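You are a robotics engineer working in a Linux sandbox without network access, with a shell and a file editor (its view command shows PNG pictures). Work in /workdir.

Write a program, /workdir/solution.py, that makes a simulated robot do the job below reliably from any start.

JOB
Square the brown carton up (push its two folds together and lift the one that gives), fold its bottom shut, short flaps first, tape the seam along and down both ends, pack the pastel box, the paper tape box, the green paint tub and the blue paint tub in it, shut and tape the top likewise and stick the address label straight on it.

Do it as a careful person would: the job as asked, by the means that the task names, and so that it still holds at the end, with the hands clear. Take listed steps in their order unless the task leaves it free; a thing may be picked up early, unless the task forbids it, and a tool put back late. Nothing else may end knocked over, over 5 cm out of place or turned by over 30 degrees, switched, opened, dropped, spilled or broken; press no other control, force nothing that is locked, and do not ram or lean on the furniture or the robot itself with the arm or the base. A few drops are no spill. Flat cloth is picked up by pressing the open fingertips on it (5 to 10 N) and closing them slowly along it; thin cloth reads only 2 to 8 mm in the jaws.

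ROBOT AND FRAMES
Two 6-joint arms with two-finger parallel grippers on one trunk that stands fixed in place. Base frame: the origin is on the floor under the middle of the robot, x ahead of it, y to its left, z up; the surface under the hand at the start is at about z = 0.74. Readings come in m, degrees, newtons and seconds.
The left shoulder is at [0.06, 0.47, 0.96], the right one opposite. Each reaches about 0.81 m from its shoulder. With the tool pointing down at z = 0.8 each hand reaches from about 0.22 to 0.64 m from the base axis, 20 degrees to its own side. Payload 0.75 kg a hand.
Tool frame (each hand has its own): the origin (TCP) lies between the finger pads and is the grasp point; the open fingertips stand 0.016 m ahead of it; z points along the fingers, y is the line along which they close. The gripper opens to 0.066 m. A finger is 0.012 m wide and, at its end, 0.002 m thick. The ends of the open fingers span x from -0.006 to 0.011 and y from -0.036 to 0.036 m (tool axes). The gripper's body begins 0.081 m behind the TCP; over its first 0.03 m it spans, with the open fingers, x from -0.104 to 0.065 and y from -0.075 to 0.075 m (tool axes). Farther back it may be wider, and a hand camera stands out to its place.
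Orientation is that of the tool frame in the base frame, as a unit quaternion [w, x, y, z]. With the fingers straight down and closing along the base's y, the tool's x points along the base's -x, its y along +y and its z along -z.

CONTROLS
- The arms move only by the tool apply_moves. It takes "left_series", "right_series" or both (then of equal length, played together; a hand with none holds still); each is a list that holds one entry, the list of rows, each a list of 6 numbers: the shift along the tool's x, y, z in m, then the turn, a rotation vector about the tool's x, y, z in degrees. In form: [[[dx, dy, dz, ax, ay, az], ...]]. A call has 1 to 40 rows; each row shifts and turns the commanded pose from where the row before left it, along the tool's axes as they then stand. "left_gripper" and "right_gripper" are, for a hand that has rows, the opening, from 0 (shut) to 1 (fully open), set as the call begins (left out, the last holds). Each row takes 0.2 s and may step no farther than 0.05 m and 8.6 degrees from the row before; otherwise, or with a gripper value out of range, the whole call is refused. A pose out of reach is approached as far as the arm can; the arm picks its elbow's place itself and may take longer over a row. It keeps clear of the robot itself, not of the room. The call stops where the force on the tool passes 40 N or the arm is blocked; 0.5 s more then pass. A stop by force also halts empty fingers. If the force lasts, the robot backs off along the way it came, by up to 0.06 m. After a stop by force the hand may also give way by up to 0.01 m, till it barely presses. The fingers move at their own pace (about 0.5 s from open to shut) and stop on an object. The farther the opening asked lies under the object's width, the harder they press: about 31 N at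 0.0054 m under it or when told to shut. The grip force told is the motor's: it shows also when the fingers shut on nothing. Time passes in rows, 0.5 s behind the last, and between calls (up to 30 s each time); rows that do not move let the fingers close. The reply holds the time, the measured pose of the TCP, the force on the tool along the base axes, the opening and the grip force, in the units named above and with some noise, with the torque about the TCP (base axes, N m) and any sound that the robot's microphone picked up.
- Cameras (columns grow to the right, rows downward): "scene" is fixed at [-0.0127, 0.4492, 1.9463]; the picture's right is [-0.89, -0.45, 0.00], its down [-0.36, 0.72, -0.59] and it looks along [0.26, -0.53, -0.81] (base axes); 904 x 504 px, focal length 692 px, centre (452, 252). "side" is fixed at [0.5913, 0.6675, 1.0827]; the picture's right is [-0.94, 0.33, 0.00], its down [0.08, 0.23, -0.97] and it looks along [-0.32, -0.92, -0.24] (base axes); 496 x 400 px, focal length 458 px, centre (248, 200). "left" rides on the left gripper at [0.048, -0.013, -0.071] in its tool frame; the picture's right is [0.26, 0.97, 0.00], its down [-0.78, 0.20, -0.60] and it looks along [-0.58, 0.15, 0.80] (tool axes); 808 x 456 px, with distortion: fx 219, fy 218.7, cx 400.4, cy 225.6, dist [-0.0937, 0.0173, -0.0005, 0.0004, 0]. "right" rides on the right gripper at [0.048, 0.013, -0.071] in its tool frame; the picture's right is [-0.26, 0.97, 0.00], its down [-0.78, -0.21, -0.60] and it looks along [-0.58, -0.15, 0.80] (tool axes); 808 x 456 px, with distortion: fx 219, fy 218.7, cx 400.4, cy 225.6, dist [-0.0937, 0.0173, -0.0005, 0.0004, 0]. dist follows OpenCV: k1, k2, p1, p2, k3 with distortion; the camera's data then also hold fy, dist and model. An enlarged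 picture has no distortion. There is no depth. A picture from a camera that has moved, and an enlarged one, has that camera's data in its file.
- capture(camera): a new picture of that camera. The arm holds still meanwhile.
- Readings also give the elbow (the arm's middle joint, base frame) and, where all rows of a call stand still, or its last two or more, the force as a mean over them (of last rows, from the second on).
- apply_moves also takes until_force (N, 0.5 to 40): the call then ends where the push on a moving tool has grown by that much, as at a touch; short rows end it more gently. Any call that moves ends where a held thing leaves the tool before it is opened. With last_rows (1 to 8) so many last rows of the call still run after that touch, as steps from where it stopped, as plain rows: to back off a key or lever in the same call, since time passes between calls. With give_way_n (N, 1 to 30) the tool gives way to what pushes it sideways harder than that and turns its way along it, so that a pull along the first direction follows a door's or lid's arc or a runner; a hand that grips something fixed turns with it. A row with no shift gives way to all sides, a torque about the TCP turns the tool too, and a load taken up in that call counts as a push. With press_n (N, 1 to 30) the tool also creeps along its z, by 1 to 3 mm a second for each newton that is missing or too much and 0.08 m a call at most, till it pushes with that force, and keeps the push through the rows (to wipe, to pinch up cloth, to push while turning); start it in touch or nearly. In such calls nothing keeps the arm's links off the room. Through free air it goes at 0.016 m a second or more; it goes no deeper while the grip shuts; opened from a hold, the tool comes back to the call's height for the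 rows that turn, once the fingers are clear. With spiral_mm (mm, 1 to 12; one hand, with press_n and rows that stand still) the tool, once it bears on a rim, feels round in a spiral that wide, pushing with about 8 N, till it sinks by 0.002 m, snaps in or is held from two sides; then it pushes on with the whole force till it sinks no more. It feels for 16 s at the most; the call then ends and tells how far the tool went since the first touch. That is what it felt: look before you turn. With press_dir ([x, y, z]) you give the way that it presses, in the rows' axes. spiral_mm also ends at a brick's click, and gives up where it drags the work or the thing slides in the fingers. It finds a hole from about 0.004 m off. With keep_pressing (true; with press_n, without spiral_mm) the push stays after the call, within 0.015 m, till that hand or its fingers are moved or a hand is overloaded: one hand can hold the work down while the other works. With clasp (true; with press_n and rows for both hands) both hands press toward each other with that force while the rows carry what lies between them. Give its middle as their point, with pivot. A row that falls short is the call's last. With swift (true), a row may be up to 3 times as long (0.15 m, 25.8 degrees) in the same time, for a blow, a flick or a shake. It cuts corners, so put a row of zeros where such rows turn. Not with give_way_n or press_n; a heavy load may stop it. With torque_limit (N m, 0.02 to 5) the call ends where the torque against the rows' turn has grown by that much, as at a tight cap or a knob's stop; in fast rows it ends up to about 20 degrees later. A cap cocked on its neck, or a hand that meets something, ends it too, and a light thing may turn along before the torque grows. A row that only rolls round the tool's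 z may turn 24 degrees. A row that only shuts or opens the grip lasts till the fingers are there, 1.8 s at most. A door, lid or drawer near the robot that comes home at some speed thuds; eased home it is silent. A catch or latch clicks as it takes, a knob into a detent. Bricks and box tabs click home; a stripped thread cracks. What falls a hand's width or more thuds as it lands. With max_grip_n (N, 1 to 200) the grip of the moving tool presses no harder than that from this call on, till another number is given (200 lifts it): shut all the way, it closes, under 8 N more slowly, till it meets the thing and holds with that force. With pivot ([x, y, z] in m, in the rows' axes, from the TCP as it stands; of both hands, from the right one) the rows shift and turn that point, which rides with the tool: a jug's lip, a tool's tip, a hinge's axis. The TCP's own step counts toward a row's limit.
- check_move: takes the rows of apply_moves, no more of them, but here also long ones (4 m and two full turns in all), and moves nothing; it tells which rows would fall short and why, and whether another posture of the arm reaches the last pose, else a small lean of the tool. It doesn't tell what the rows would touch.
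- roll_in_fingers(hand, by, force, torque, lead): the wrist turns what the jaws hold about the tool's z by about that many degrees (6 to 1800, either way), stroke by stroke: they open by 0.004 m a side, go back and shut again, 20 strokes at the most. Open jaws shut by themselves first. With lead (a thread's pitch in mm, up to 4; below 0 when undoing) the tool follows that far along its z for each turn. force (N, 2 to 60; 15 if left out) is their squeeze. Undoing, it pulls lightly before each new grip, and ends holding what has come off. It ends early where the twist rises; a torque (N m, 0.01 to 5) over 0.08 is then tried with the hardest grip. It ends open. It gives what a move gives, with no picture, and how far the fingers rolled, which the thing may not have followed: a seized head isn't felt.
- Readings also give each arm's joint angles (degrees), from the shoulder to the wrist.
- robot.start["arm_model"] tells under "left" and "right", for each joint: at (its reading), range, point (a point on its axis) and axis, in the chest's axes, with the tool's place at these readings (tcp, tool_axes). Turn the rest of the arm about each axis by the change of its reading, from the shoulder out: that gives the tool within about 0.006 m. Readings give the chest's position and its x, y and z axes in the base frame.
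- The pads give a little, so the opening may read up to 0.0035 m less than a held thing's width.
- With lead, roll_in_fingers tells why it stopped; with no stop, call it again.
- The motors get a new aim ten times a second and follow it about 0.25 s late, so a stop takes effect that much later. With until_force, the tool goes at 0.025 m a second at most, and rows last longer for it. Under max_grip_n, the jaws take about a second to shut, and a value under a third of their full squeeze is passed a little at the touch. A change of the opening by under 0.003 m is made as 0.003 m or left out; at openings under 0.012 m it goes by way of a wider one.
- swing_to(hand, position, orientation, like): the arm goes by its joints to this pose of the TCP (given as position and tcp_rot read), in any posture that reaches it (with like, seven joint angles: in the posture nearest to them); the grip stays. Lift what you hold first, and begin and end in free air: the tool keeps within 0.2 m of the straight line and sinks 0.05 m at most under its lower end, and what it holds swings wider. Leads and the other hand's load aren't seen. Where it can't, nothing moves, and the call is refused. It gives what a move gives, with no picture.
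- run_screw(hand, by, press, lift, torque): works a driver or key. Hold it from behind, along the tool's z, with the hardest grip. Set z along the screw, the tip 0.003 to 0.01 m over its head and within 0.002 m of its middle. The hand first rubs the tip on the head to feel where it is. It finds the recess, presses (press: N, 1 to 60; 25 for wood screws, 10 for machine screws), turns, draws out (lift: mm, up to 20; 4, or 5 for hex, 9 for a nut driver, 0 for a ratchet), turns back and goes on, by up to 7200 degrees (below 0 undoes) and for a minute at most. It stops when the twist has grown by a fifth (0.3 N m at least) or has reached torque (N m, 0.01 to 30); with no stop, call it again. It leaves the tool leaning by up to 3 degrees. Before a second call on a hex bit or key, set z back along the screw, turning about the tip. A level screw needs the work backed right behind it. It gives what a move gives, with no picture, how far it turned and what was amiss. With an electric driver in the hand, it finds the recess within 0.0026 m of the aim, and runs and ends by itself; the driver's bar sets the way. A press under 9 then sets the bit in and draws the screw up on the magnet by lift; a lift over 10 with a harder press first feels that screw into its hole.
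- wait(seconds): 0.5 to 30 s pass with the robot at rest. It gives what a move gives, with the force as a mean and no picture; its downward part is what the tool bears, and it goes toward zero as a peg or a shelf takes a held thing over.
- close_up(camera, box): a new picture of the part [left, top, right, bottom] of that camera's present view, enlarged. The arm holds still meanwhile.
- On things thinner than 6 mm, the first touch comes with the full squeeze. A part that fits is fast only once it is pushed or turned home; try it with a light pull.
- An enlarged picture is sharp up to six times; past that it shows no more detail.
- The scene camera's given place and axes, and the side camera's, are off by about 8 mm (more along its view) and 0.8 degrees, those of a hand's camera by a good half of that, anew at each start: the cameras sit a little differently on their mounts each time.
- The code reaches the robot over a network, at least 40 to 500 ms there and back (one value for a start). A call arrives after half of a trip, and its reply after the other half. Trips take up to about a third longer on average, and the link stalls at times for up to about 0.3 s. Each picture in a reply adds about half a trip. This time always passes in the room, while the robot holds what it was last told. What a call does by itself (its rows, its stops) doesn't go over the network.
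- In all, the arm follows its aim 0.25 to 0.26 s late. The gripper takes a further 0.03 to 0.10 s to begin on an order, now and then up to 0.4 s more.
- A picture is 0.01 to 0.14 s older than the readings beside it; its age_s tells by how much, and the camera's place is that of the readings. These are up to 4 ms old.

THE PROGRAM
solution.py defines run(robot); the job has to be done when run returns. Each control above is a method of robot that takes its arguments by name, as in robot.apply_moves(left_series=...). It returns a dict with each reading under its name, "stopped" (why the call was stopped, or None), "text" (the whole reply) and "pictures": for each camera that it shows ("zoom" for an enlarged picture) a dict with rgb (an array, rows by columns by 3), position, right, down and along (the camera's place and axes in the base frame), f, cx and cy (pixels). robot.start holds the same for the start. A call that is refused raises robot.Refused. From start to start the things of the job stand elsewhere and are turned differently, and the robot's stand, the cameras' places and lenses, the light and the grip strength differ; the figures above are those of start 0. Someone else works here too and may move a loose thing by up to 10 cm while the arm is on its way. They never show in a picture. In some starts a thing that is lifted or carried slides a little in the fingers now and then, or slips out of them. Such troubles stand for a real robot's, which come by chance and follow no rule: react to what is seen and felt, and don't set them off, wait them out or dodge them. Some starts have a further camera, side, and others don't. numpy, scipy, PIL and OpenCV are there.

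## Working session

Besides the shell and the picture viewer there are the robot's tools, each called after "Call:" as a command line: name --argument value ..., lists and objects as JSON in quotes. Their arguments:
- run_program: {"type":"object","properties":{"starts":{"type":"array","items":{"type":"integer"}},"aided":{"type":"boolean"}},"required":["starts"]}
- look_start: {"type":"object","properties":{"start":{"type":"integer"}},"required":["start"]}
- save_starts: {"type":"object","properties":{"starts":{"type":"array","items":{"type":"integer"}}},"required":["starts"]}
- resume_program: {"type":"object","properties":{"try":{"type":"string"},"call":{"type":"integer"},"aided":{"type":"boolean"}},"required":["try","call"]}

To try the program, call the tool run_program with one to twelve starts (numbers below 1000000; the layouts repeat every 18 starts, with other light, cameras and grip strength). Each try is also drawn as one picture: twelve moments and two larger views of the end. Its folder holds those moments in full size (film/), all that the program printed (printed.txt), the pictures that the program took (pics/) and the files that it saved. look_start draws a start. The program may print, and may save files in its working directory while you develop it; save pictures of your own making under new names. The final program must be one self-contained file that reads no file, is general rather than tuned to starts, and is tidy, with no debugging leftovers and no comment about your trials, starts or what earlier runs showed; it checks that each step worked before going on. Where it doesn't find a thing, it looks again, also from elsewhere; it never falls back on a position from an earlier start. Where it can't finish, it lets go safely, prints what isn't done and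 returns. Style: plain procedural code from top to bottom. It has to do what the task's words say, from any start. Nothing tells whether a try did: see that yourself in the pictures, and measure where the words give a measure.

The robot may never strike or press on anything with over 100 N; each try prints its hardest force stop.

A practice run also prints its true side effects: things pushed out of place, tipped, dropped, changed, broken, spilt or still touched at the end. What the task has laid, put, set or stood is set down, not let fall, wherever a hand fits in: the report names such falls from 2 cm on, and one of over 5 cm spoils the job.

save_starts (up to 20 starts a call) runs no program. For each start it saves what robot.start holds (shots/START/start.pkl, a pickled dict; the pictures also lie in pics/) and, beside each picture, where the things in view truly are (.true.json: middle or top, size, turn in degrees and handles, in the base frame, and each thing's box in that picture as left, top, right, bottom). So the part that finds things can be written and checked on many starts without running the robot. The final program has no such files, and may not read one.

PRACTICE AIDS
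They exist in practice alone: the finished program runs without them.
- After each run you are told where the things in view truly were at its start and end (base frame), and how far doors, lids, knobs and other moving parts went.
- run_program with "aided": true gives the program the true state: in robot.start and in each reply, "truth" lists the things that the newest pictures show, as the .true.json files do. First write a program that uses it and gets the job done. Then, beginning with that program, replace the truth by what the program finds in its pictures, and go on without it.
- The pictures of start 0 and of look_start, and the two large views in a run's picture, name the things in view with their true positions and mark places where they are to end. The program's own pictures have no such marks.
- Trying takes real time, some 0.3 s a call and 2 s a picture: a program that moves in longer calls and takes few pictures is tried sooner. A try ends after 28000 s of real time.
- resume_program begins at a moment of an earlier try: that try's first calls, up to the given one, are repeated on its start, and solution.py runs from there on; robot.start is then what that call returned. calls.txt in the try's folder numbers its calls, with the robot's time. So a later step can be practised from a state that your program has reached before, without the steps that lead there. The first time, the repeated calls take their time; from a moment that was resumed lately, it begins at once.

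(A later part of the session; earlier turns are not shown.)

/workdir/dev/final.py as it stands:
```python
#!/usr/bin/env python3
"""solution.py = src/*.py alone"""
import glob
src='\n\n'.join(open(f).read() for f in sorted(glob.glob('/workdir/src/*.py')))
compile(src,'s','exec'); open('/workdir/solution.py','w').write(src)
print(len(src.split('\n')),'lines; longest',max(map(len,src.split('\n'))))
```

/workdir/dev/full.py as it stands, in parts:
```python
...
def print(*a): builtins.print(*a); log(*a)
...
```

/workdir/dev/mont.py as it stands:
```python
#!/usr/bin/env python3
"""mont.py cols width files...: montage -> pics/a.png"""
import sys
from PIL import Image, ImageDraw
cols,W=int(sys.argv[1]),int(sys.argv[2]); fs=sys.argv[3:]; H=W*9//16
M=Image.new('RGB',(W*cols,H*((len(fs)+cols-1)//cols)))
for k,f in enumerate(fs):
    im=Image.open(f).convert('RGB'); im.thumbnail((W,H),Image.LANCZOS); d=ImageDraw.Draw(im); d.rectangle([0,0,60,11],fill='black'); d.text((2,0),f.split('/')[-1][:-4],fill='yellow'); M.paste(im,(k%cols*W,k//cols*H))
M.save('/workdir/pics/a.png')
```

```bash
cd /workdir; cat > dev/stops.py <<'E'
import sys,glob
for run in sys.argv[1:]:
    L=[l.split() for l in open('/workdir/runs/%s/calls.txt'%run)]; k=[l[3] for l in L]
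    st=[(L[i-1][0],L[i-1][1]) for i in range(1,len(L)-1) if k[i]=='wait' and k[i+1]=='swing_to' and k[i-1]=='apply_moves' and float(L[i][1])-float(L[i-1][1])<3]
    w=[(L[i][0]) for i in range(1,len(L)) if k[i]=='wait' and float(L[i][1])-float(L[i-1][1])>15]
    print(run,len(L),'stops',' '.join('%s@%d'%(a,float(b)) for a,b in st),'| long waits',' '.join(w))
E
python3 dev/stops.py $(ls runs | grep ^104_); sed -n 1,200p src/d_square.py | sed -n 17,200p
```

```text
104_start162 642 stops 201@530 206@537 452@1203 456@1208 461@1215 466@1221 | long waits 164 165 211 237 355 471 489
104_start163 678 stops 258@672 263@679 506@1352 511@1359 516@1365 | long waits 222 223 268 296 408 521 538
104_start164 631 stops 196@521 456@1209 461@1216 | long waits 157 158 201 231 353 466 484
104_start165 691 stops 230@588 235@596 492@1277 497@1284 | long waits 191 192 240 270 387 502 520
104_start166 814 stops 65@163 186@413 272@589 330@780 335@786 593@1467 598@1473 632@1594 | long waits 290 291 340 367 487 603 618
104_start167 649 stops 198@500 203@506 462@1165 467@1172 472@1177 476@1181 | long waits 162 163 208 235 356 481 497
104_start168 618 stops 205@517 446@1163 451@1169 | long waits 168 169 210 235 348 456 474
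104_start169 745 stops 84@197 328@750 332@755 576@1398 | long waits 288 289 338 365 476 582 600
104_start170 549 stops 302@733 307@739 363@892 | long waits 248 249 312 345
104_start171 683 stops 105@245 222@567 227@573 494@1261 498@1266 503@1272 | long waits 183 184 232 260 390 509 526
104_start172 324 stops 200@514 205@521 260@687 | long waits 164 165 210 238
104_start173 754 stops 261@682 380@1022 570@1500 608@1626 | long waits 221 222 266 296 467 575 593
def find_lying(shears):
    """The middle of the wall that the carton lies on, its yaw and how far the carton stands open."""
    for attempt in range(4):
        at = S['seen', 'flat carton']
        pics = look_round(V(*at[:2], TABLE + 0.05) + 0.04 * axes(at[2])[0], attempt)
        flat = spot_flat(pics, at[2] + np.arange(-45, 46, 5))
        starts = [(*(flat if shear < 10 else at), shear) for shear in shears]
        if attempt:
            tube = match(pics, 'carton', TABLE + 0.07, at[:2] - 0.13, at[:2] + 0.13, at[2] + np.arange(70, 111, 10), 0.006)[1]
            starts += [(*at, 2), (*flat, 20), (*tube[:2], tube[2] - 90, 85), (*tube[:2], at[2], 55)]
        fits = [fit(pics, lambda x: lying(*x), start, [0.01, 0.02, 5, 15], 'tan', (25, 15, 8, 4, 3)) for start in starts]
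        (x, y, yaw, shear), share = max(fits, key=lambda found: found[1])
        if share > 0.5 - 0.04 * attempt:
            S['seen', 'flat carton'] = V(x, y, yaw)
            return V(x, y, TABLE), yaw, shear
    raise Failed('the carton was not made out')


def turn_flat(start, end):
    """Press on the flat carton with both hands and take its middle from one place (x, y, yaw) to another."""
    def pose(h, done, up=0.0):
        x, y, yaw = start + (end - start) * done
        point = V(x, y, TABLE + 0.0075 + up) + (0.02 + 0.085 * SIDE[h]) * axes(yaw - (start[2] + end[2]) / 2)[1]
        return put(point, aim(-75 * SIDE[h], 12 + 0.8 * reach_pitch(h, point), -90 * SIDE[h]))

    for h in HANDS:
        swing(h, drawn_in(h, *pose(h, 0, 0.12)), grip=0)
    move(both(pose, 0, 0.012))
    settle(*HANDS)
    move(both(pose, 0), step=0.005)
    S['push', 'left'] = S['push', 'right'] = -8 * Z
    move(both(pose, 0))
    move({h: [pose(h, done) for done in np.linspace(0, 1, 6)] for h in HANDS}, step=0.008)
    S['push', 'left'] = S['push', 'right'] = 0 * Z
    move(both(pose, 1, 0.04), step=0.01)


def bring_flat():
    """Draw and turn the flat carton to where both arms reach its folds, clear of the label and the gun."""
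    label, gun = S['seen', 'address label'], S['seen', 'tape gun']
    y = min(-0.2, label[1] - 0.27) if label[0] < 0.5 else -0.2
    target = V(0.32, max(y, gun[1] + 0.28), -90 + np.clip(250 * (0.496 - label[0]), 0, 5))
    for attempt in range(9):
        c, yaw, shear = find_lying([2])
        start = V(*(c + 0.07 * axes(yaw)[0])[:2], wrap(yaw + 90) - 90)
        far, turn = np.linalg.norm(target[:2] - start[:2]), target[2] - start[2]
        hand_passes = (label - c) @ axes(yaw)[1] > 0.161 - 0.002 * attempt
        if far < 0.02 and abs(turn) < 4 and hand_passes or attempt == 8 or shear > 10:
            return c, yaw
        end = target + 0.02 * X * (abs(turn) > 45)
        if far > 0.035:
            end[2] = start[2] + np.clip(turn, -25, 25)
            rest('left')
            slide('right', (V(*start[:2], TABLE + 0.0075), aim(start[2] - end[2])), (V(*end[:2], TABLE + 0.0075), aim(0)), 8, OPEN)
        else:
            end[2] = start[2] + np.clip(turn + 2 * np.sign(turn), -47, 47)
            turn_flat(start, end)
        S['seen', 'flat carton'] = end - 0.07 * axes(end[2])[0]


def at_fold(h, c, yaw, shear, out=0.0, up=0.0):
    """The edge of the shut fingertips in the crease of a fold. Past square the carton rises on its left."""
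    (u, v), tilt = axes(yaw), np.clip(0.7 * (shear - 90), 0, 30)
    if h == 'left':
        (co, si), length, R = cs(180 - tilt), 0.2, aim(yaw, 40 + 1.5 * tilt, -90)
    else:
        (co, si), length, R = cs(shear - tilt), 0.14, aim(yaw + 180, 30 + 0.3 * shear, 90)
    fold = c - 0.01 * v + (0.1 + length * co - SIDE[h] * out) * u + (0.0036 + length * si - 0.0005 * SIDE[h] + up) * Z
    return put(fold, R, TIP + 0.002 * Y * np.sign(R[2, 1]))


def push_folds(c, yaw, shear, attempt):
    """Push the two folds together and lift the right one, on past square, since the card springs back."""
    u = axes(yaw)[0]
    up = {'left': (0, 0, 0.001, -0.001)[attempt % 4], 'right': (0, 0.0015, 0, -0.0015)[attempt % 4]}
    pose = lambda h, angle, out=0.0, above=0.0: at_fold(h, c, yaw, angle, out, above + up[h])
    arc = lambda angles: {h: [pose(h, angle) for angle in angles] for h in HANDS}
    for h in HANDS:
        swing(h, pose(h, shear, 0.025, 0.08), grip=0)
    move(both(pose, shear, 0.015, 0.008), max_grip_n=200)
    move(both(pose, shear, 0.008), step=0.004)
    settle(*HANDS, within=0.0008)
    move(both(pose, shear, -0.001), step=0.003)
    gives, blocked = True, {h: 0 * Z for h in HANDS}
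    if shear < 12:
        for force, shear in ((5, 2), (9, 2), (14, 2), (14, 7), (10, 14), (6, 25), (3, 35), (0, 42)):
            for h in HANDS:
                S['push', h] = (1, 1.1, 0.9)[attempt % 3] * force * SIDE[h] * u
            stopped = move({h: (pose(h, shear)[0] + force / 14 * blocked[h], pose(h, shear)[1]) for h in HANDS}, step=0.004, hold=1)
            apart = (lag('right') - lag('left')) @ u
            gives = not stopped and -0.013 < apart < 0.008
            if not gives:
                break
            if force == 9:
                blocked = {h: max(lag(h)[2], 0) * Z - SIDE[h] * max(apart / 2, 0) * u for h in HANDS}
    S['push', 'left'] = S['push', 'right'] = 0 * Z
    if gives:
        move(arc(np.r_[np.arange(shear + 5, 90, 8), 95, 103, 111, 119, 126, 133]), step=0.008)
        wait(45)
        move(arc([126, 119, 111, 103, 96, 90, 82]), step=0.008)
    elif shear > 10:
        move(arc(np.linspace(shear, 2, 5)[1:]), step=0.005)
    away = lambda h, out, up: (goal(h)[0] - out * SIDE[h] * u + up * Z, None)
    move({h: [away(h, 0.03, 0.005), away(h, 0.06, 0.08)] for h in HANDS}, step=0.012)


def square_up():
    shear = 2
    for attempt in range(8):
        if shear < 10:
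            c, yaw = bring_flat()
        push_folds(c, yaw, shear, attempt)
        c, yaw, shear = S['tube'] = find_lying([80, 2, 20, 50])
        if shear > 70:
            return
    raise Failed('the carton did not stay square')
```

```bash
cd /workdir && rm -f pics/a.png; python3 dev/mont.py 4 400 $(ls runs/104_start166/pics/*_scene.png | awk -F/ '$NF+0>=100 && $NF+0<=440') $(ls runs/104_start166/pics/*_scene.png | awk -F/ '$NF+0>=630 && $NF+0<=740')
```

```text
(no output)
```

View /workdir/pics/a.png

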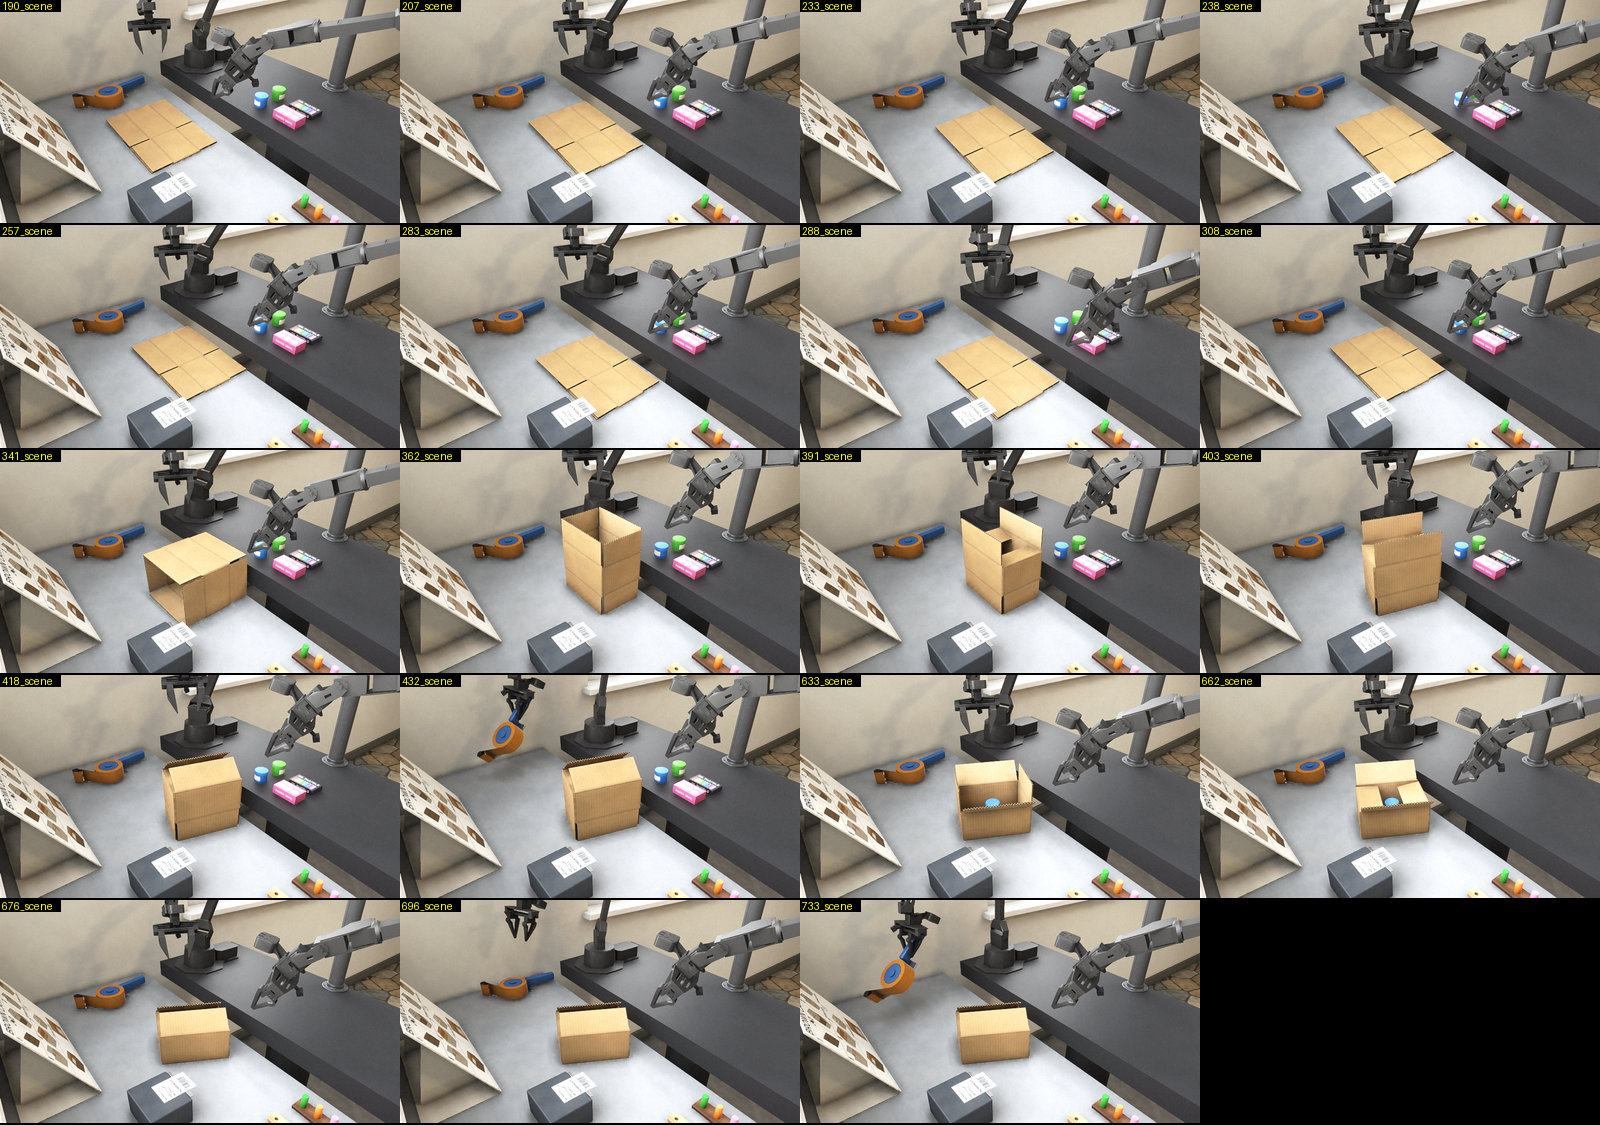

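```bash
cd /workdir && f(){ awk -v a=$2 -v b=$3 'NR>=a && NR<=b {printf "%s:%.1f:%s ", $1,$2-p,substr($4,1,4)} {p=$2}' runs/104_start$1/calls.txt; echo; }; f 173 368 400; f 173 598 625; f 166 620 645; f 169 76 95; f 171 96 115; f 166 56 72; sed -n 186,300p src/c_goods.py; sed -n 125,161p src/c_goods.py
```

```text
368:2.2:appl 369:2.1:appl 370:2.6:appl 371:2.5:appl 372:3.7:appl 373:2.8:appl 374:3.3:appl 375:1.9:appl 376:4.1:appl 377:6.4:appl 378:6.1:appl 379:2.6:appl 380:3.6:appl 381:1.3:wait 382:1.0:swin 383:1.0:swin 384:1.9:appl 385:2.2:appl 386:2.1:appl 387:4.0:appl 388:6.2:appl 389:6.2:appl 390:0.2:capt 391:0.4:capt 392:0.4:capt 393:7.2:appl 394:6.2:appl 395:0.3:capt 396:1.3:capt 397:2.7:appl 398:0.2:capt 399:6.1:appl 400:0.3:capt 
598:0.4:capt 599:0.3:capt 600:2.2:appl 601:7.2:appl 602:0.3:capt 603:3.6:appl 604:1.5:appl 605:1.6:appl 606:2.4:appl 607:4.2:appl 608:3.2:appl 609:1.3:wait 610:0.9:swin 611:1.0:swin 612:2.0:appl 613:2.5:appl 614:1.8:appl 615:1.9:appl 616:2.2:appl 617:1.9:appl 618:2.2:appl 619:0.3:capt 620:3.5:appl 621:1.6:appl 622:2.4:appl 623:4.1:appl 624:6.4:appl 625:2.0:appl 
620:4.0:appl 621:2.7:appl 622:0.2:capt 623:0.2:capt 624:0.3:capt 625:2.1:appl 626:7.1:appl 627:0.2:capt 628:3.4:appl 629:1.6:appl 630:2.3:appl 631:5.1:appl 632:6.2:appl 633:1.1:wait 634:0.9:swin 635:0.9:swin 636:1.9:appl 637:1.7:appl 638:1.6:appl 639:1.9:appl 640:2.1:appl 641:1.9:appl 642:2.1:appl 643:0.2:capt 644:1.2:capt 645:2.2:appl 
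76:2.3:appl 77:0.1:capt 78:1.5:appl 79:1.5:appl 80:1.4:appl 81:1.5:appl 82:1.9:appl 83:3.2:appl 84:2.3:appl 85:1.1:wait 86:0.9:swin 87:0.9:swin 88:2.0:appl 89:2.1:appl 90:3.0:appl 91:0.2:capt 92:3.0:appl 93:2.1:appl 94:0.1:capt 95:1.6:appl 
96:3.1:appl 97:2.1:appl 98:0.2:capt 99:1.6:appl 100:1.5:appl 101:1.5:appl 102:1.9:appl 103:3.5:appl 104:2.3:appl 105:2.4:appl 106:1.2:wait 107:0.9:swin 108:0.9:swin 109:2.0:appl 110:2.9:appl 111:0.2:capt 112:3.0:appl 113:2.1:appl 114:0.2:capt 115:1.7:appl 
56:3.5:appl 57:3.7:appl 58:2.1:appl 59:0.1:capt 60:1.6:appl 61:1.5:appl 62:1.5:appl 63:1.9:appl 64:3.7:appl 65:2.1:appl 66:1.2:wait 67:0.9:swin 68:0.8:swin 69:2.1:appl 70:1.9:appl 71:1.9:appl 72:3.5:appl 


def find(h, name, base, attempt):
    """Look at a thing from close by, following it till it lies before the hand; where its top glares, from either side."""
    for roll, aside in ((0, 0), (90, 0.09), (-90, 0.09)):
        for _ in range(3):
            top = V(*S['seen', name][:2], base + TOPS[name][2])
            view = heading(top - shoulder(h)), min(reach_pitch(h, top) + 15 * (attempt % 2), 40), roll
            if not spot([look_at(h, top + aside * aim(*view)[:, 0], 0.15, *view)], name, base):
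                break
            if np.linalg.norm(S['seen', name][:2] - top[:2]) < 0.06:
                return True
    return False


def holds(h, width):
    return abs(S['gap', h] - width + 0.001) < 0.004


def grasp(h, name, R):
    """Check a thing's place from just above it, take it and lift it. False if it has moved or did not come along.

    If this view has missed it before and yet it was found in the same place again, glare is to blame and that look must do."""
    _, width, height, _ = GOODS[name]
    before, base = S['seen', name], base_of(name)
    above = put(V(*before[:2], base + height + 0.03), R)
    swing(h, drawn_in(h, V(*above[0][:2], carry_height()), above[1]), grip=width + SLACK)
    go(h, above)
    seen = spot([picture(h)], name, base, 0.03) or np.linalg.norm(S.get(('missed', name), 0) - before[:2]) < 0.01
    S['missed', name] = before[:2] * (not seen)
    if seen and np.linalg.norm(S['seen', name][:2] - before[:2]) < 0.015:
        x, y, yaw = S['seen', name]
        p, R = put(V(x, y, base + height - BITE), rot(Z, wrap(yaw - before[2], 180)) @ R)
        go(h, (p + 0.025 * Z, R))
        settle(h)
        go(h, (p, R), step=0.01)
        if lag(h)[2] < 0.007:
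            go(h, grip=0, hold=4, max_grip_n=12)
            if holds(h, width):
                go(h, (p + 0.05 * Z, R), step=0.01)
                rise(h, carry_height())
                if holds(h, width):
                    S['taken'] = {h: (p, R)}
                    return True
        go(h, grip=width + SLACK, hold=1)
    rise(h, carry_height())
    return False


def release(h, gap):
    go(h, grip=gap, hold=2)
    S['taken'] = {}


def park(name):
    """Set one of the goods on the stand, out of the carton's way."""
    _, width, _, slot = GOODS[name]
    for attempt in range(8):
        h = min(HANDS, key=lambda h: np.linalg.norm(S['seen', name][:2] - shoulder(h)[:2]))
        rest(*set(HANDS) - {h})
        if not find(h, name, base_of(name), attempt):
            survey([name], attempt + 1)
            continue
        room, hand, pitch, R = plan_grip(name, S['seen', name])
        if room < 0.004 and 'box' in name and attempt < 4:
            pull_clear(h, name)
            continue
        if hand is None:
            break
        h = hand
        rest(*set(HANDS) - {h})
        if not grasp(h, name, R):
            continue
        p, R = parking(h, name, pitch)
        swing(h, drawn_in(h, V(*p[:2], carry_height()), R))
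        if not holds(h, width):
            release(h, OPEN)
            survey([name], attempt + 1)
            continue
        go(h, (p + 0.015 * Z, R))
        settle(h)
        go(h, (p - 0.001 * Z, R), step=0.005)
        release(h, OPEN)
        rise(h, carry_height())
        S['seen', name] = V(*slot, 90)
        return
    raise Failed('the %s could not be taken' % name)


def clear_table():
    """Set the goods aside, the tall ones first, but one that is hemmed in only after its neighbours."""
    if not any(find_gun(attempt) for attempt in range(5)):
        raise Failed('the tape gun was not found')
    survey(list(GOODS) + ['address label'])
    waiting = sorted(GOODS, key=lambda name: -GOODS[name][2])
    while waiting:
        name = max(waiting, key=lambda name: min(plan_grip(name, S['seen', name])[0], 0.005))
        park(name)
        waiting.remove(name)
    rest(*HANDS)
    q = ik(h, p, R)
    if q is None or abs(q[5]) > 155 or q[4] < 8 or stretch(h, p + 0.05 * Z, R) > 0.594:
        return None
    hand = np.vstack([finger(-1, gap), finger(1, gap), BODY])
    p1, R1 = fk(h, q - S['offset', h])
    x, _, z = (hand @ R1.T + p1).T
    return min(clearance(hand @ R.T + p, name), np.maximum(x - STAND_EDGE, z - STAND).min() - 0.004)


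def parking(h, name, pitch):
    """A pose in reach that sets a thing, taken at this pitch, down in its place on the stand."""
    _, width, height, slot = GOODS[name]
    for turn in (0,) if 'box' in name else (0, 45, -45, 90, -90, 135, -135):
        pose = put(V(*slot, STAND + height - BITE), aim(turn - 90 * SIDE[h], pitch))
        if hand_room(h, *pose, width, name) is not None:
            return pose
    return None


def plan_grip(name, at):
    """The room that the hand has when a thing at this place is best taken, and which hand that is, its pitch and its axes."""
    _, width, height, _ = GOODS[name]
    tip = V(*at[:2], (STAND if at[0] < STAND_EDGE else TABLE) + height - BITE)
    best = np.inf, (-1, None, 0, None)
    for h in HANDS:
        out = heading(tip - shoulder(h))
        ways = (at[2], at[2] + 180) if 'box' in name else out + np.arange(-90, 91, 15)
        pitches = [pitch for pitch in range(-25, 36, 5) if parking(h, name, pitch)]
        for tilt, pitch, way in product((0, -6, 6), pitches, ways):
            cost = abs(pitch) + 0.1 * abs(wrap(way - out)) + 2 * abs(tilt)
            p, R = put(tip, rot(axes(way)[0], tilt) @ aim(way, pitch))
            room = hand_room(h, p, R, width + SLACK, name) if cost < best[0] else None
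            if room is not None:
                best = min(best, (cost + 5000 * max(0.008 - room, 0), (room, h, pitch, R)), key=lambda plan: plan[0])
    return best[1]
```

```bash
cd /workdir && python3 dev/final.py && python3 -m py_compile solution.py && python3 -m pyflakes solution.py 2>&1 | head; rm -rf src_107; cp -r src src_107
```

```text
1830 lines; longest 135
python3.13: No module named pyflakes
```

Call:
run_program --starts '[174,175,176,177,178,179,180,181,182,183,184,188]'

```text
start 174: the program ran to its end; ended at 1796 s after 702 calls; force stops 1, the hardest at 40 N; side effects: none; picture: runs/107_start174/film.png
truly, at the start (base frame, m): brown carton middle [0.365, -0.162, 0.742], turned -110.0 degrees; pastel box middle [0.366, 0.089, 0.75], turned -71.0 degrees; brown carton inside top [0.323, -0.146, 0.813], turned -110.0 degrees; paper tape box middle [0.226, 0.086, 0.755], turned 70.0 degrees; green paint tub middle [0.321, 0.185, 0.76], turned 151.0 degrees; blue paint tub middle [0.215, -0.038, 0.76], turned 165.0 degrees; address label middle [0.525, 0.083, 0.815], turned -97.0 degrees; brown carton left bottom flap middle [0.298, -0.105, 0.748], turned to 0.0 degrees (shut 90.0, open 0.0); brown carton front bottom flap middle [0.284, -0.132, 0.742], turned to 0.0 degrees (shut 90.0, open 0.0); brown carton left wall middle [0.376, -0.134, 0.748], turned to 2.0 degrees (shut 90.0, open 0.0); brown carton back bottom flap middle [0.236, -0.263, 0.751], turned to 0.0 degrees (shut 90.0, open 0.0); brown carton back wall middle [0.317, -0.293, 0.751], turned to 178.0 degrees (shut 90.0, open 0.0); brown carton left top flap middle [0.453, -0.162, 0.748], turned to 0.0 degrees (shut 90.0, open 0.0); brown carton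 front top flap middle [0.446, -0.192, 0.742], turned to 0.0 degrees (shut 90.0, open 0.0); brown carton back top flap middle [0.398, -0.323, 0.751], turned to 0.0 degrees (shut 90.0, open 0.0); green brush pen cap middle [0.217, 0.29, 0.768], turned -90.0 degrees
truly, at the end (base frame, m): brown carton middle [0.299, -0.191, 0.793], turned 151.0 degrees; pastel box middle [0.396, -0.138, 0.757], turned -116.0 degrees; brown carton inside top [0.334, -0.128, 0.748], turned 151.0 degrees; paper tape box middle [0.34, -0.108, 0.759], turned 61.0 degrees; green paint tub middle [0.351, -0.088, 0.794], turned 79.0 degrees; blue paint tub middle [0.327, -0.131, 0.794], turned -144.0 degrees; address label middle [0.347, -0.097, 0.845], turned -118.0 degrees; brown carton front top flap middle [0.317, -0.16, 0.843], turned to 90.5 degrees (shut 90.0, open 0.0); orange brush pen cap middle [0.217, 0.33, 0.768], turned -90.0 degrees; pen deck middle [0.307, 0.41, 0.756], turned -90.0 degrees; green brush pen cap middle [0.217, 0.29, 0.768], turned -90.0 degrees; deck rest middle [0.307, 0.41, 0.746], turned -90.0 degrees; brown carton left top flap middle [0.389, -0.16, 0.831], turned to 102.6 degrees (shut 90.0, open 0.0); pillar knob middle [0.422, 0.36, 0.765], turned -90.0 degrees; cap board middle [0.217, 0.41, 0.751], turned -90.0 degrees; pillar knob middle [0.422, 0.3, 0.765], turned -90.0 degrees
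truly, parts that move: brown carton left bottom flap turns from 90 (shut) to 0 (open) degrees: 0 at the start, 0 to 167.1 on the way, 89.7 at the end; brown carton front bottom flap turns from 90 (shut) to 0 (open) degrees: 0 at the start, 0 to 90.5 on the way, 89.9 at the end; brown carton left wall turns from 90 (shut) to 0 (open) degrees: 2 at the start, 2 to 133.5 on the way, 87.3 at the end; brown carton back bottom flap turns from 90 (shut) to 0 (open) degrees: 0 at the start, 0 to 90.6 on the way, 89.9 at the end; brown carton back wall turns from 90 (shut) to 0 (open) degrees: 178 at the start, 46.5 to 178 on the way, 92.7 at the end; brown carton left top flap turns from 90 (shut) to 0 (open) degrees: 0 at the start, -0.5 to 168.5 on the way, 102.6 at the end; brown carton front top flap turns from 90 (shut) to 0 (open) degrees: 0 at the start, -81.3 to 90.7 on the way, 90.5 at the end; brown carton back top flap turns from 90 (shut) to 0 (open) degrees: 0 at the start, -80.8 to 90.5 on the way, 90.5 at the end

start 175: the program ran to its end; ended at 2252 s after 927 calls; force stops 1, the hardest at 76 N; side effects: none; picture: runs/107_start175/film.png
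truly, at the start (base frame, m): brown carton middle [0.323, -0.182, 0.742], turned -77.0 degrees; pastel box middle [0.363, 0.009, 0.75], turned 17.0 degrees; brown carton inside top [0.28, -0.192, 0.813], turned -77.0 degrees; paper tape box middle [0.458, 0.198, 0.755], turned 148.0 degrees; green paint tub middle [0.315, 0.113, 0.76], turned 87.0 degrees; blue paint tub middle [0.24, 0.151, 0.76], turned 20.0 degrees; address label middle [0.488, 0.072, 0.815], turned -109.0 degrees; label feeder middle [0.524, 0.06, 0.777], turned -109.0 degrees; pillar knob middle [0.422, 0.3, 0.765], turned -90.0 degrees; green brush pen cap middle [0.217, 0.29, 0.768], turned -90.0 degrees; brown carton left wall middle [0.316, -0.153, 0.748], turned to 2.0 degrees (shut 90.0, open 0.0); brown carton left top flap middle [0.396, -0.134, 0.748], turned to 0.0 degrees (shut 90.0, open 0.0); brown carton back wall middle [0.355, -0.318, 0.751], turned to 178.0 degrees (shut 90.0, open 0.0); brown carton front top flap middle [0.407, -0.162, 0.742], turned to 0.0 degrees (shut 90.0, open 0.0); brown carton back top flap middle [0.439, -0.298, 0.751], turned to 0.0 degrees (shut 90.0, open 0.0); pillar middle [0.482, 0.3, 0.78], turned -90.0 degrees
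truly, at the end (base frame, m): brown carton middle [0.31, -0.195, 0.792], turned 152.0 degrees; pastel box middle [0.399, -0.146, 0.757], turned 63.0 degrees; brown carton inside top [0.344, -0.132, 0.748], turned 152.0 degrees; paper tape box middle [0.347, -0.115, 0.759], turned 62.0 degrees; green paint tub middle [0.356, -0.095, 0.794], turned 21.0 degrees; blue paint tub middle [0.334, -0.136, 0.794], turned -53.0 degrees; address label middle [0.361, -0.105, 0.845], turned -117.0 degrees; brown carton front top flap middle [0.327, -0.164, 0.843], turned to 90.4 degrees (shut 90.0, open 0.0); pink brush pen cap middle [0.217, 0.37, 0.768], turned -90.0 degrees; orange brush pen cap middle [0.217, 0.33, 0.768], turned -90.0 degrees; blue brush pen cap middle [0.217, 0.41, 0.768], turned -90.0 degrees; pen deck middle [0.307, 0.41, 0.756], turned -90.0 degrees; green brush pen cap middle [0.217, 0.29, 0.768], turned -90.0 degrees; red brush pen cap middle [0.217, 0.45, 0.768], turned -90.0 degrees; brown carton left top flap middle [0.399, -0.163, 0.833], turned to 100.5 degrees (shut 90.0, open 0.0); deck rest middle [0.307, 0.41, 0.746], turned -90.0 degrees
truly, parts that move: brown carton left wall turns from 90 (shut) to 0 (open) degrees: 2 at the start, 2 to 133.4 on the way, 87.3 at the end; brown carton left top flap turns from 90 (shut) to 0 (open) degrees: 0 at the start, 0 to 165.4 on the way, 100.5 at the end; brown carton back wall turns from 90 (shut) to 0 (open) degrees: 178 at the start, 46.6 to 178 on the way, 92.7 at the end; brown carton front top flap turns from 90 (shut) to 0 (open) degrees: 0 at the start, -81.4 to 90.6 on the way, 90.4 at the end; brown carton back top flap turns from 90 (shut) to 0 (open) degrees: 0 at the start, -80.7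 to 90.6 on the way, 90.5 at the end; brown carton left bottom flap turns from 90 (shut) to 0 (open) degrees: 0 at the start, 0 to 163.9 on the way, 89.7 at the end; brown carton back bottom flap turns from 90 (shut) to 0 (open) degrees: 0 at the start, 0 to 90.5 on the way, 90 at the end; brown carton front bottom flap turns from 90 (shut) to 0 (open) degrees: 0 at the start, -0.1 to 90.5 on the way, 90 at the end

start 176: the program ran to its end; ended at 1862 s after 761 calls; force stops 2, the hardest at 40 N; side effects: none; picture: runs/107_start176/film.png
truly, at the start (base frame, m): brown carton middle [0.399, -0.245, 0.742], turned -69.0 degrees; pastel box middle [0.447, -0.04, 0.75], turned -4.0 degrees; brown carton inside top [0.358, -0.262, 0.813], turned -69.0 degrees; paper tape box middle [0.452, 0.068, 0.755], turned 23.0 degrees; green paint tub middle [0.359, 0.058, 0.76], turned 4.0 degrees; blue paint tub middle [0.311, 0.165, 0.76], turned 135.0 degrees; address label middle [0.563, 0.05, 0.815], turned -96.0 degrees; brown carton back wall middle [0.45, -0.376, 0.751], turned to 178.0 degrees (shut 90.0, open 0.0); brown carton back bottom flap middle [0.37, -0.407, 0.751], turned to 0.0 degrees (shut 90.0, open 0.0); brown carton back top flap middle [0.53, -0.344, 0.751], turned to 0.0 degrees (shut 90.0, open 0.0); blue tape gun middle [0.439, -0.551, 0.769], turned 12.0 degrees; green brush pen cap middle [0.317, 0.24, 0.768], turned -90.0 degrees; brown carton front bottom flap middle [0.319, -0.277, 0.742], turned to 0.0 degrees (shut 90.0, open 0.0); brown carton left wall middle [0.388, -0.217, 0.748], turned to 2.0 degrees (shut 90.0, open 0.0); orange brush pen cap middle [0.317, 0.28, 0.768], turned -90.0 degrees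; brown carton left bottom flap middle [0.311, -0.247, 0.748], turned to 0.0 degrees (shut 90.0, open 0.0)
truly, at the end (base frame, m): brown carton middle [0.31, -0.192, 0.792], turned 151.0 degrees; pastel box middle [0.406, -0.141, 0.757], turned 62.0 degrees; brown carton inside top [0.345, -0.129, 0.748], turned 151.0 degrees; paper tape box middle [0.352, -0.11, 0.759], turned 61.0 degrees; green paint tub middle [0.362, -0.089, 0.794], turned -76.0 degrees; blue paint tub middle [0.338, -0.13, 0.794], turned 70.0 degrees; address label middle [0.362, -0.1, 0.845], turned -119.0 degrees; blue brush pen cap middle [0.317, 0.36, 0.768], turned -90.0 degrees; pink brush pen cap middle [0.317, 0.32, 0.768], turned -90.0 degrees; red brush pen cap middle [0.317, 0.4, 0.768], turned -90.0 degrees; brown carton front top flap middle [0.328, -0.161, 0.843], turned to 90.5 degrees (shut 90.0, open 0.0); orange brush pen cap middle [0.317, 0.28, 0.768], turned -90.0 degrees; purple brush pen cap middle [0.317, 0.44, 0.768], turned -90.0 degrees; green brush pen cap middle [0.317, 0.24, 0.768], turned -90.0 degrees; cap board middle [0.317, 0.36, 0.751], turned -90.0 degrees; pen deck middle [0.407, 0.36, 0.756], turned -90.0 degrees
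truly, parts that move: brown carton back wall turns from 90 (shut) to 0 (open) degrees: 178 at the start, 45 to 178 on the way, 92.2 at the end; brown carton back bottom flap turns from 90 (shut) to 0 (open) degrees: 0 at the start, 0 to 90.6 on the way, 90 at the end; brown carton back top flap turns from 90 (shut) to 0 (open) degrees: 0 at the start, -79.9 to 90.8 on the way, 90.7 at the end; brown carton front bottom flap turns from 90 (shut) to 0 (open) degrees: 0 at the start, -0.3 to 90.6 on the way, 90 at the end; brown carton left wall turns from 90 (shut) to 0 (open) degrees: 2 at the start, 2 to 135 on the way, 87.8 at the end; brown carton left bottom flap turns from 90 (shut) to 0 (open) degrees: 0 at the start, 0 to 164.9 on the way, 89.7 at the end; brown carton left top flap turns from 90 (shut) to 0 (open) degrees: 0 at the start, -0.1 to 166.1 on the way, 101.1 at the end; brown carton front top flap turns from 90 (shut) to 0 (open) degrees: 0 at the start, -81.4 to 90.7 on the way, 90.5 at the end

start 177: the program ran to its end; ended at 1841 s after 659 calls; force stops 0; side effects: none; picture: runs/107_start177/film.png
truly, at the start (base frame, m): pastel box middle [0.342, -0.015, 0.75], turned -4.0 degrees; brown carton inside top [0.318, -0.269, 0.813], turned 25.0 degrees; paper tape box middle [0.394, 0.083, 0.755], turned -39.0 degrees; green paint tub middle [0.248, 0.018, 0.76], turned -20.0 degrees; blue paint tub middle [0.279, 0.141, 0.76], turned 94.0 degrees; address label middle [0.536, -0.005, 0.815], turned -87.0 degrees; brown carton front bottom flap middle [0.336, -0.307, 0.742], turned to 0.0 degrees (shut 90.0, open 0.0); brown carton back bottom flap middle [0.463, -0.247, 0.751], turned to 0.0 degrees (shut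 90.0, open 0.0); brown carton left bottom flap middle [0.307, -0.316, 0.748], turned to 0.0 degrees (shut 90.0, open 0.0); brown carton back wall middle [0.426, -0.169, 0.751], turned to 178.0 degrees (shut 90.0, open 0.0); brown carton left wall middle [0.272, -0.241, 0.748], turned to 2.0 degrees (shut 90.0, open 0.0); brown carton left top flap middle [0.237, -0.166, 0.748], turned to 0.0 degrees (shut 90.0, open 0.0); brown carton front top flap middle [0.263, -0.15, 0.742], turned to 0.0 degrees (shut 90.0, open 0.0); brown carton back top flap middle [0.39, -0.091, 0.751], turned to 0.0 degrees (shut 90.0, open 0.0); brown carton right top flap middle [0.419, -0.082, 0.744], turned to -0.0 degrees (shut 90.0, open 0.0); blue tape gun middle [0.402, -0.521, 0.769], turned 15.0 degrees
truly, at the end (base frame, m): brown carton middle [0.301, -0.194, 0.792], turned 150.0 degrees; pastel box middle [0.393, -0.144, 0.757], turned -118.0 degrees; brown carton inside top [0.336, -0.132, 0.748], turned 150.0 degrees; paper tape box middle [0.342, -0.114, 0.759], turned -120.0 degrees; blue paint tub middle [0.328, -0.134, 0.794], turned 31.0 degrees; address label middle [0.348, -0.104, 0.845], turned -119.0 degrees; brown carton front top flap middle [0.318, -0.163, 0.843], turned to 90.4 degrees (shut 90.0, open 0.0); pen deck middle [0.307, 0.36, 0.756], turned -90.0 degrees; orange brush pen cap middle [0.217, 0.28, 0.768], turned -90.0 degrees; deck rest middle [0.307, 0.36, 0.746], turned -90.0 degrees; green brush pen cap middle [0.217, 0.24, 0.768], turned -90.0 degrees; cap board middle [0.217, 0.36, 0.751], turned -90.0 degrees; pillar knob middle [0.422, 0.31, 0.765], turned -90.0 degrees; pillar knob middle [0.422, 0.25, 0.765], turned -90.0 degrees; pillar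 middle [0.482, 0.31, 0.78], turned -90.0 degrees; blue tape gun middle [0.39, -0.522, 0.769], turned 18.0 degrees
truly, parts that move: brown carton front bottom flap turns from 90 (shut) to 0 (open) degrees: 0 at the start, 0 to 90.6 on the way, 90 at the end; brown carton back bottom flap turns from 90 (shut) to 0 (open) degrees: 0 at the start, 0 to 90.7 on the way, 90 at the end; brown carton left bottom flap turns from 90 (shut) to 0 (open) degrees: 0 at the start, 0 to 163.1 on the way, 89.7 at the end; brown carton back wall turns from 90 (shut) to 0 (open) degrees: 178 at the start, 46.4 to 178 on the way, 92.8 at the end; brown carton left wall turns from 90 (shut) to 0 (open) degrees: 2 at the start, 2 to 133.6 on the way, 87.2 at the end; brown carton left top flap turns from 90 (shut) to 0 (open) degrees: 0 at the start, 0 to 167.6 on the way, 102.1 at the end; brown carton front top flap turns from 90 (shut) to 0 (open) degrees: 0 at the start, -81.3 to 90.7 on the way, 90.4 at the end; brown carton back top flap turns from 90 (shut) to 0 (open) degrees: 0 at the start, -80.1 to 90.6 on the way, 90.5 at the end

start 178: the program ran to its end; ended at 1992 s after 682 calls; force stops 0; side effects: none; picture: runs/107_start178/film.png
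truly, at the start (base frame, m): brown carton middle [0.381, -0.217, 0.742], turned -75.0 degrees; pastel box middle [0.415, 0.026, 0.75], turned 39.0 degrees; brown carton inside top [0.338, -0.229, 0.813], turned -75.0 degrees; paper tape box middle [0.288, 0.038, 0.755], turned 42.0 degrees; green paint tub middle [0.214, -0.095, 0.76], turned 97.0 degrees; blue paint tub middle [0.41, 0.217, 0.76], turned 170.0 degrees; address label middle [0.515, 0.079, 0.815], turned -84.0 degrees; brown carton back bottom flap middle [0.334, -0.375, 0.751], turned to 0.0 degrees (shut 90.0, open 0.0); brown carton back wall middle [0.418, -0.352, 0.751], turned to 178.0 degrees (shut 90.0, open 0.0); brown carton front bottom flap middle [0.298, -0.24, 0.742], turned to 0.0 degrees (shut 90.0, open 0.0); label feeder middle [0.553, 0.083, 0.777], turned -84.0 degrees; brown carton left bottom flap middle [0.293, -0.21, 0.748], turned to 0.0 degrees (shut 90.0, open 0.0); brown carton left wall middle [0.373, -0.188, 0.748], turned to 2.0 degrees (shut 90.0, open 0.0); brown carton back top flap middle [0.501, -0.33, 0.751], turned to 0.0 degrees (shut 90.0, open 0.0); brown carton front top flap middle [0.464, -0.195, 0.742], turned to 0.0 degrees (shut 90.0, open 0.0); brown carton left top flap middle [0.452, -0.167, 0.748], turned to 0.0 degrees (shut 90.0, open 0.0)
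truly, at the end (base frame, m): brown carton middle [0.313, -0.191, 0.792], turned 151.0 degrees; pastel box middle [0.4, -0.142, 0.757], turned 64.0 degrees; brown carton inside top [0.348, -0.129, 0.748], turned 151.0 degrees; paper tape box middle [0.348, -0.113, 0.759], turned 61.0 degrees; blue paint tub middle [0.337, -0.134, 0.794], turned 87.0 degrees; address label middle [0.362, -0.102, 0.845], turned -118.0 degrees; brown carton front top flap middle [0.33, -0.16, 0.843], turned to 90.3 degrees (shut 90.0, open 0.0); pink brush pen cap middle [0.217, 0.37, 0.768], turned -90.0 degrees; orange brush pen cap middle [0.217, 0.33, 0.768], turned -90.0 degrees; blue brush pen cap middle [0.217, 0.41, 0.768], turned -90.0 degrees; pen deck middle [0.307, 0.41, 0.756], turned -90.0 degrees; green brush pen cap middle [0.217, 0.29, 0.768], turned -90.0 degrees; deck rest middle [0.307, 0.41, 0.746], turned -90.0 degrees; brown carton left top flap middle [0.402, -0.16, 0.836], turned to 94.7 degrees (shut 90.0, open 0.0); cap board middle [0.217, 0.41, 0.751], turned -90.0 degrees; blue tape gun middle [0.338, -0.546, 0.769], turned 4.0 degrees
truly, parts that move: brown carton back bottom flap turns from 90 (shut) to 0 (open) degrees: 0 at the start, 0 to 90.5 on the way, 90 at the end; brown carton back wall turns from 90 (shut) to 0 (open) degrees: 178 at the start, 46.6 to 178 on the way, 92.8 at the end; brown carton front bottom flap turns from 90 (shut) to 0 (open) degrees: 0 at the start, -0.3 to 90.6 on the way, 90 at the end; brown carton left bottom flap turns from 90 (shut) to 0 (open) degrees: 0 at the start, 0 to 166.8 on the way, 89.7 at the end; brown carton left wall turns from 90 (shut) to 0 (open) degrees: 2 at the start, 2 to 133.4 on the way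, 87.2 at the end; brown carton back top flap turns from 90 (shut) to 0 (open) degrees: 0 at the start, -80.9 to 90.7 on the way, 90.6 at the end; brown carton front top flap turns from 90 (shut) to 0 (open) degrees: 0 at the start, -80.6 to 90.5 on the way, 90.3 at the end; brown carton left top flap turns from 90 (shut) to 0 (open) degrees: 0 at the start, 0 to 162.7 on the way, 94.7 at the end

start 179: the program ran to its end; ended at 2014 s after 781 calls; force stops 1, the hardest at 40 N; side effects: none; picture: runs/107_start179/film.png
truly, at the start (base frame, m): brown carton middle [0.389, -0.182, 0.742], turned -88.0 degrees; pastel box middle [0.479, 0.019, 0.75], turned 54.0 degrees; brown carton inside top [0.345, -0.184, 0.813], turned -88.0 degrees; paper tape box middle [0.544, 0.142, 0.755], turned -137.0 degrees; green paint tub middle [0.301, 0.079, 0.76], turned 51.0 degrees; blue paint tub middle [0.328, -0.009, 0.76], turned -12.0 degrees; address label middle [0.572, 0.009, 0.815], turned -84.0 degrees; green brush pen cap middle [0.267, 0.24, 0.768], turned -90.0 degrees; brown carton left wall middle [0.388, -0.152, 0.748], turned to 2.0 degrees (shut 90.0, open 0.0); brown carton left bottom flap middle [0.306, -0.155, 0.748], turned to 0.0 degrees (shut 90.0, open 0.0); brown carton front bottom flap middle [0.303, -0.185, 0.742], turned to 0.0 degrees (shut 90.0, open 0.0); brown carton back wall middle [0.395, -0.322, 0.751], turned to 178.0 degrees (shut 90.0, open 0.0); brown carton back bottom flap middle [0.309, -0.325, 0.751], turned to 0.0 degrees (shut 90.0, open 0.0); brown carton left top flap middle [0.47, -0.148, 0.748], turned to 0.0 degrees (shut 90.0, open 0.0); orange brush pen cap middle [0.267, 0.28, 0.768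], turned -90.0 degrees; brown carton front top flap middle [0.475, -0.178, 0.742], turned to 0.0 degrees (shut 90.0, open 0.0)
truly, at the end (base frame, m): brown carton middle [0.311, -0.192, 0.793], turned 152.0 degrees; pastel box middle [0.409, -0.137, 0.757], turned 62.0 degrees; brown carton inside top [0.345, -0.128, 0.748], turned 152.0 degrees; paper tape box middle [0.35, -0.109, 0.759], turned 62.0 degrees; green paint tub middle [0.361, -0.09, 0.794], turned -9.0 degrees; blue paint tub middle [0.34, -0.131, 0.794], turned -69.0 degrees; address label middle [0.355, -0.097, 0.845], turned -118.0 degrees; blue brush pen cap middle [0.267, 0.36, 0.768], turned -90.0 degrees; pink brush pen cap middle [0.267, 0.32, 0.768], turned -90.0 degrees; brown carton front top flap middle [0.328, -0.16, 0.843], turned to 90.3 degrees (shut 90.0, open 0.0); orange brush pen cap middle [0.267, 0.28, 0.768], turned -90.0 degrees; pen deck middle [0.357, 0.36, 0.756], turned -90.0 degrees; cap board middle [0.267, 0.36, 0.751], turned -90.0 degrees; green brush pen cap middle [0.267, 0.24, 0.768], turned -90.0 degrees; brown carton left top flap middle [0.4, -0.159, 0.835], turned to 96.0 degrees (shut 90.0, open 0.0); deck rest middle [0.357, 0.36, 0.746], turned -90.0 degrees
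truly, parts that move: brown carton left wall turns from 90 (shut) to 0 (open) degrees: 2 at the start, 2 to 131.9 on the way, 87.3 at the end; brown carton left bottom flap turns from 90 (shut) to 0 (open) degrees: 0 at the start, 0 to 165.8 on the way, 89.7 at the end; brown carton front bottom flap turns from 90 (shut) to 0 (open) degrees: 0 at the start, -0.2 to 90.6 on the way, 90 at the end; brown carton back wall turns from 90 (shut) to 0 (open) degrees: 178 at the start, 48.1 to 178 on the way, 92.7 at the end; brown carton back bottom flap turns from 90 (shut) to 0 (open) degrees: 0 at the start, 0 to 90.4 on the way, 90 at the end; brown carton left top flap turns from 90 (shut) to 0 (open) degrees: 0 at the start, 0 to 170.9 on the way, 96 at the end; brown carton front top flap turns from 90 (shut) to 0 (open) degrees: 0 at the start, -80.7 to 90.5 on the way, 90.3 at the end; brown carton back top flap turns from 90 (shut) to 0 (open) degrees: 0 at the start, -80.2 to 90.6 on the way, 90.6 at the end

start 180: the program ran to its end; ended at 2186 s after 768 calls; force stops 0; side effects: none; picture: runs/107_start180/film.png
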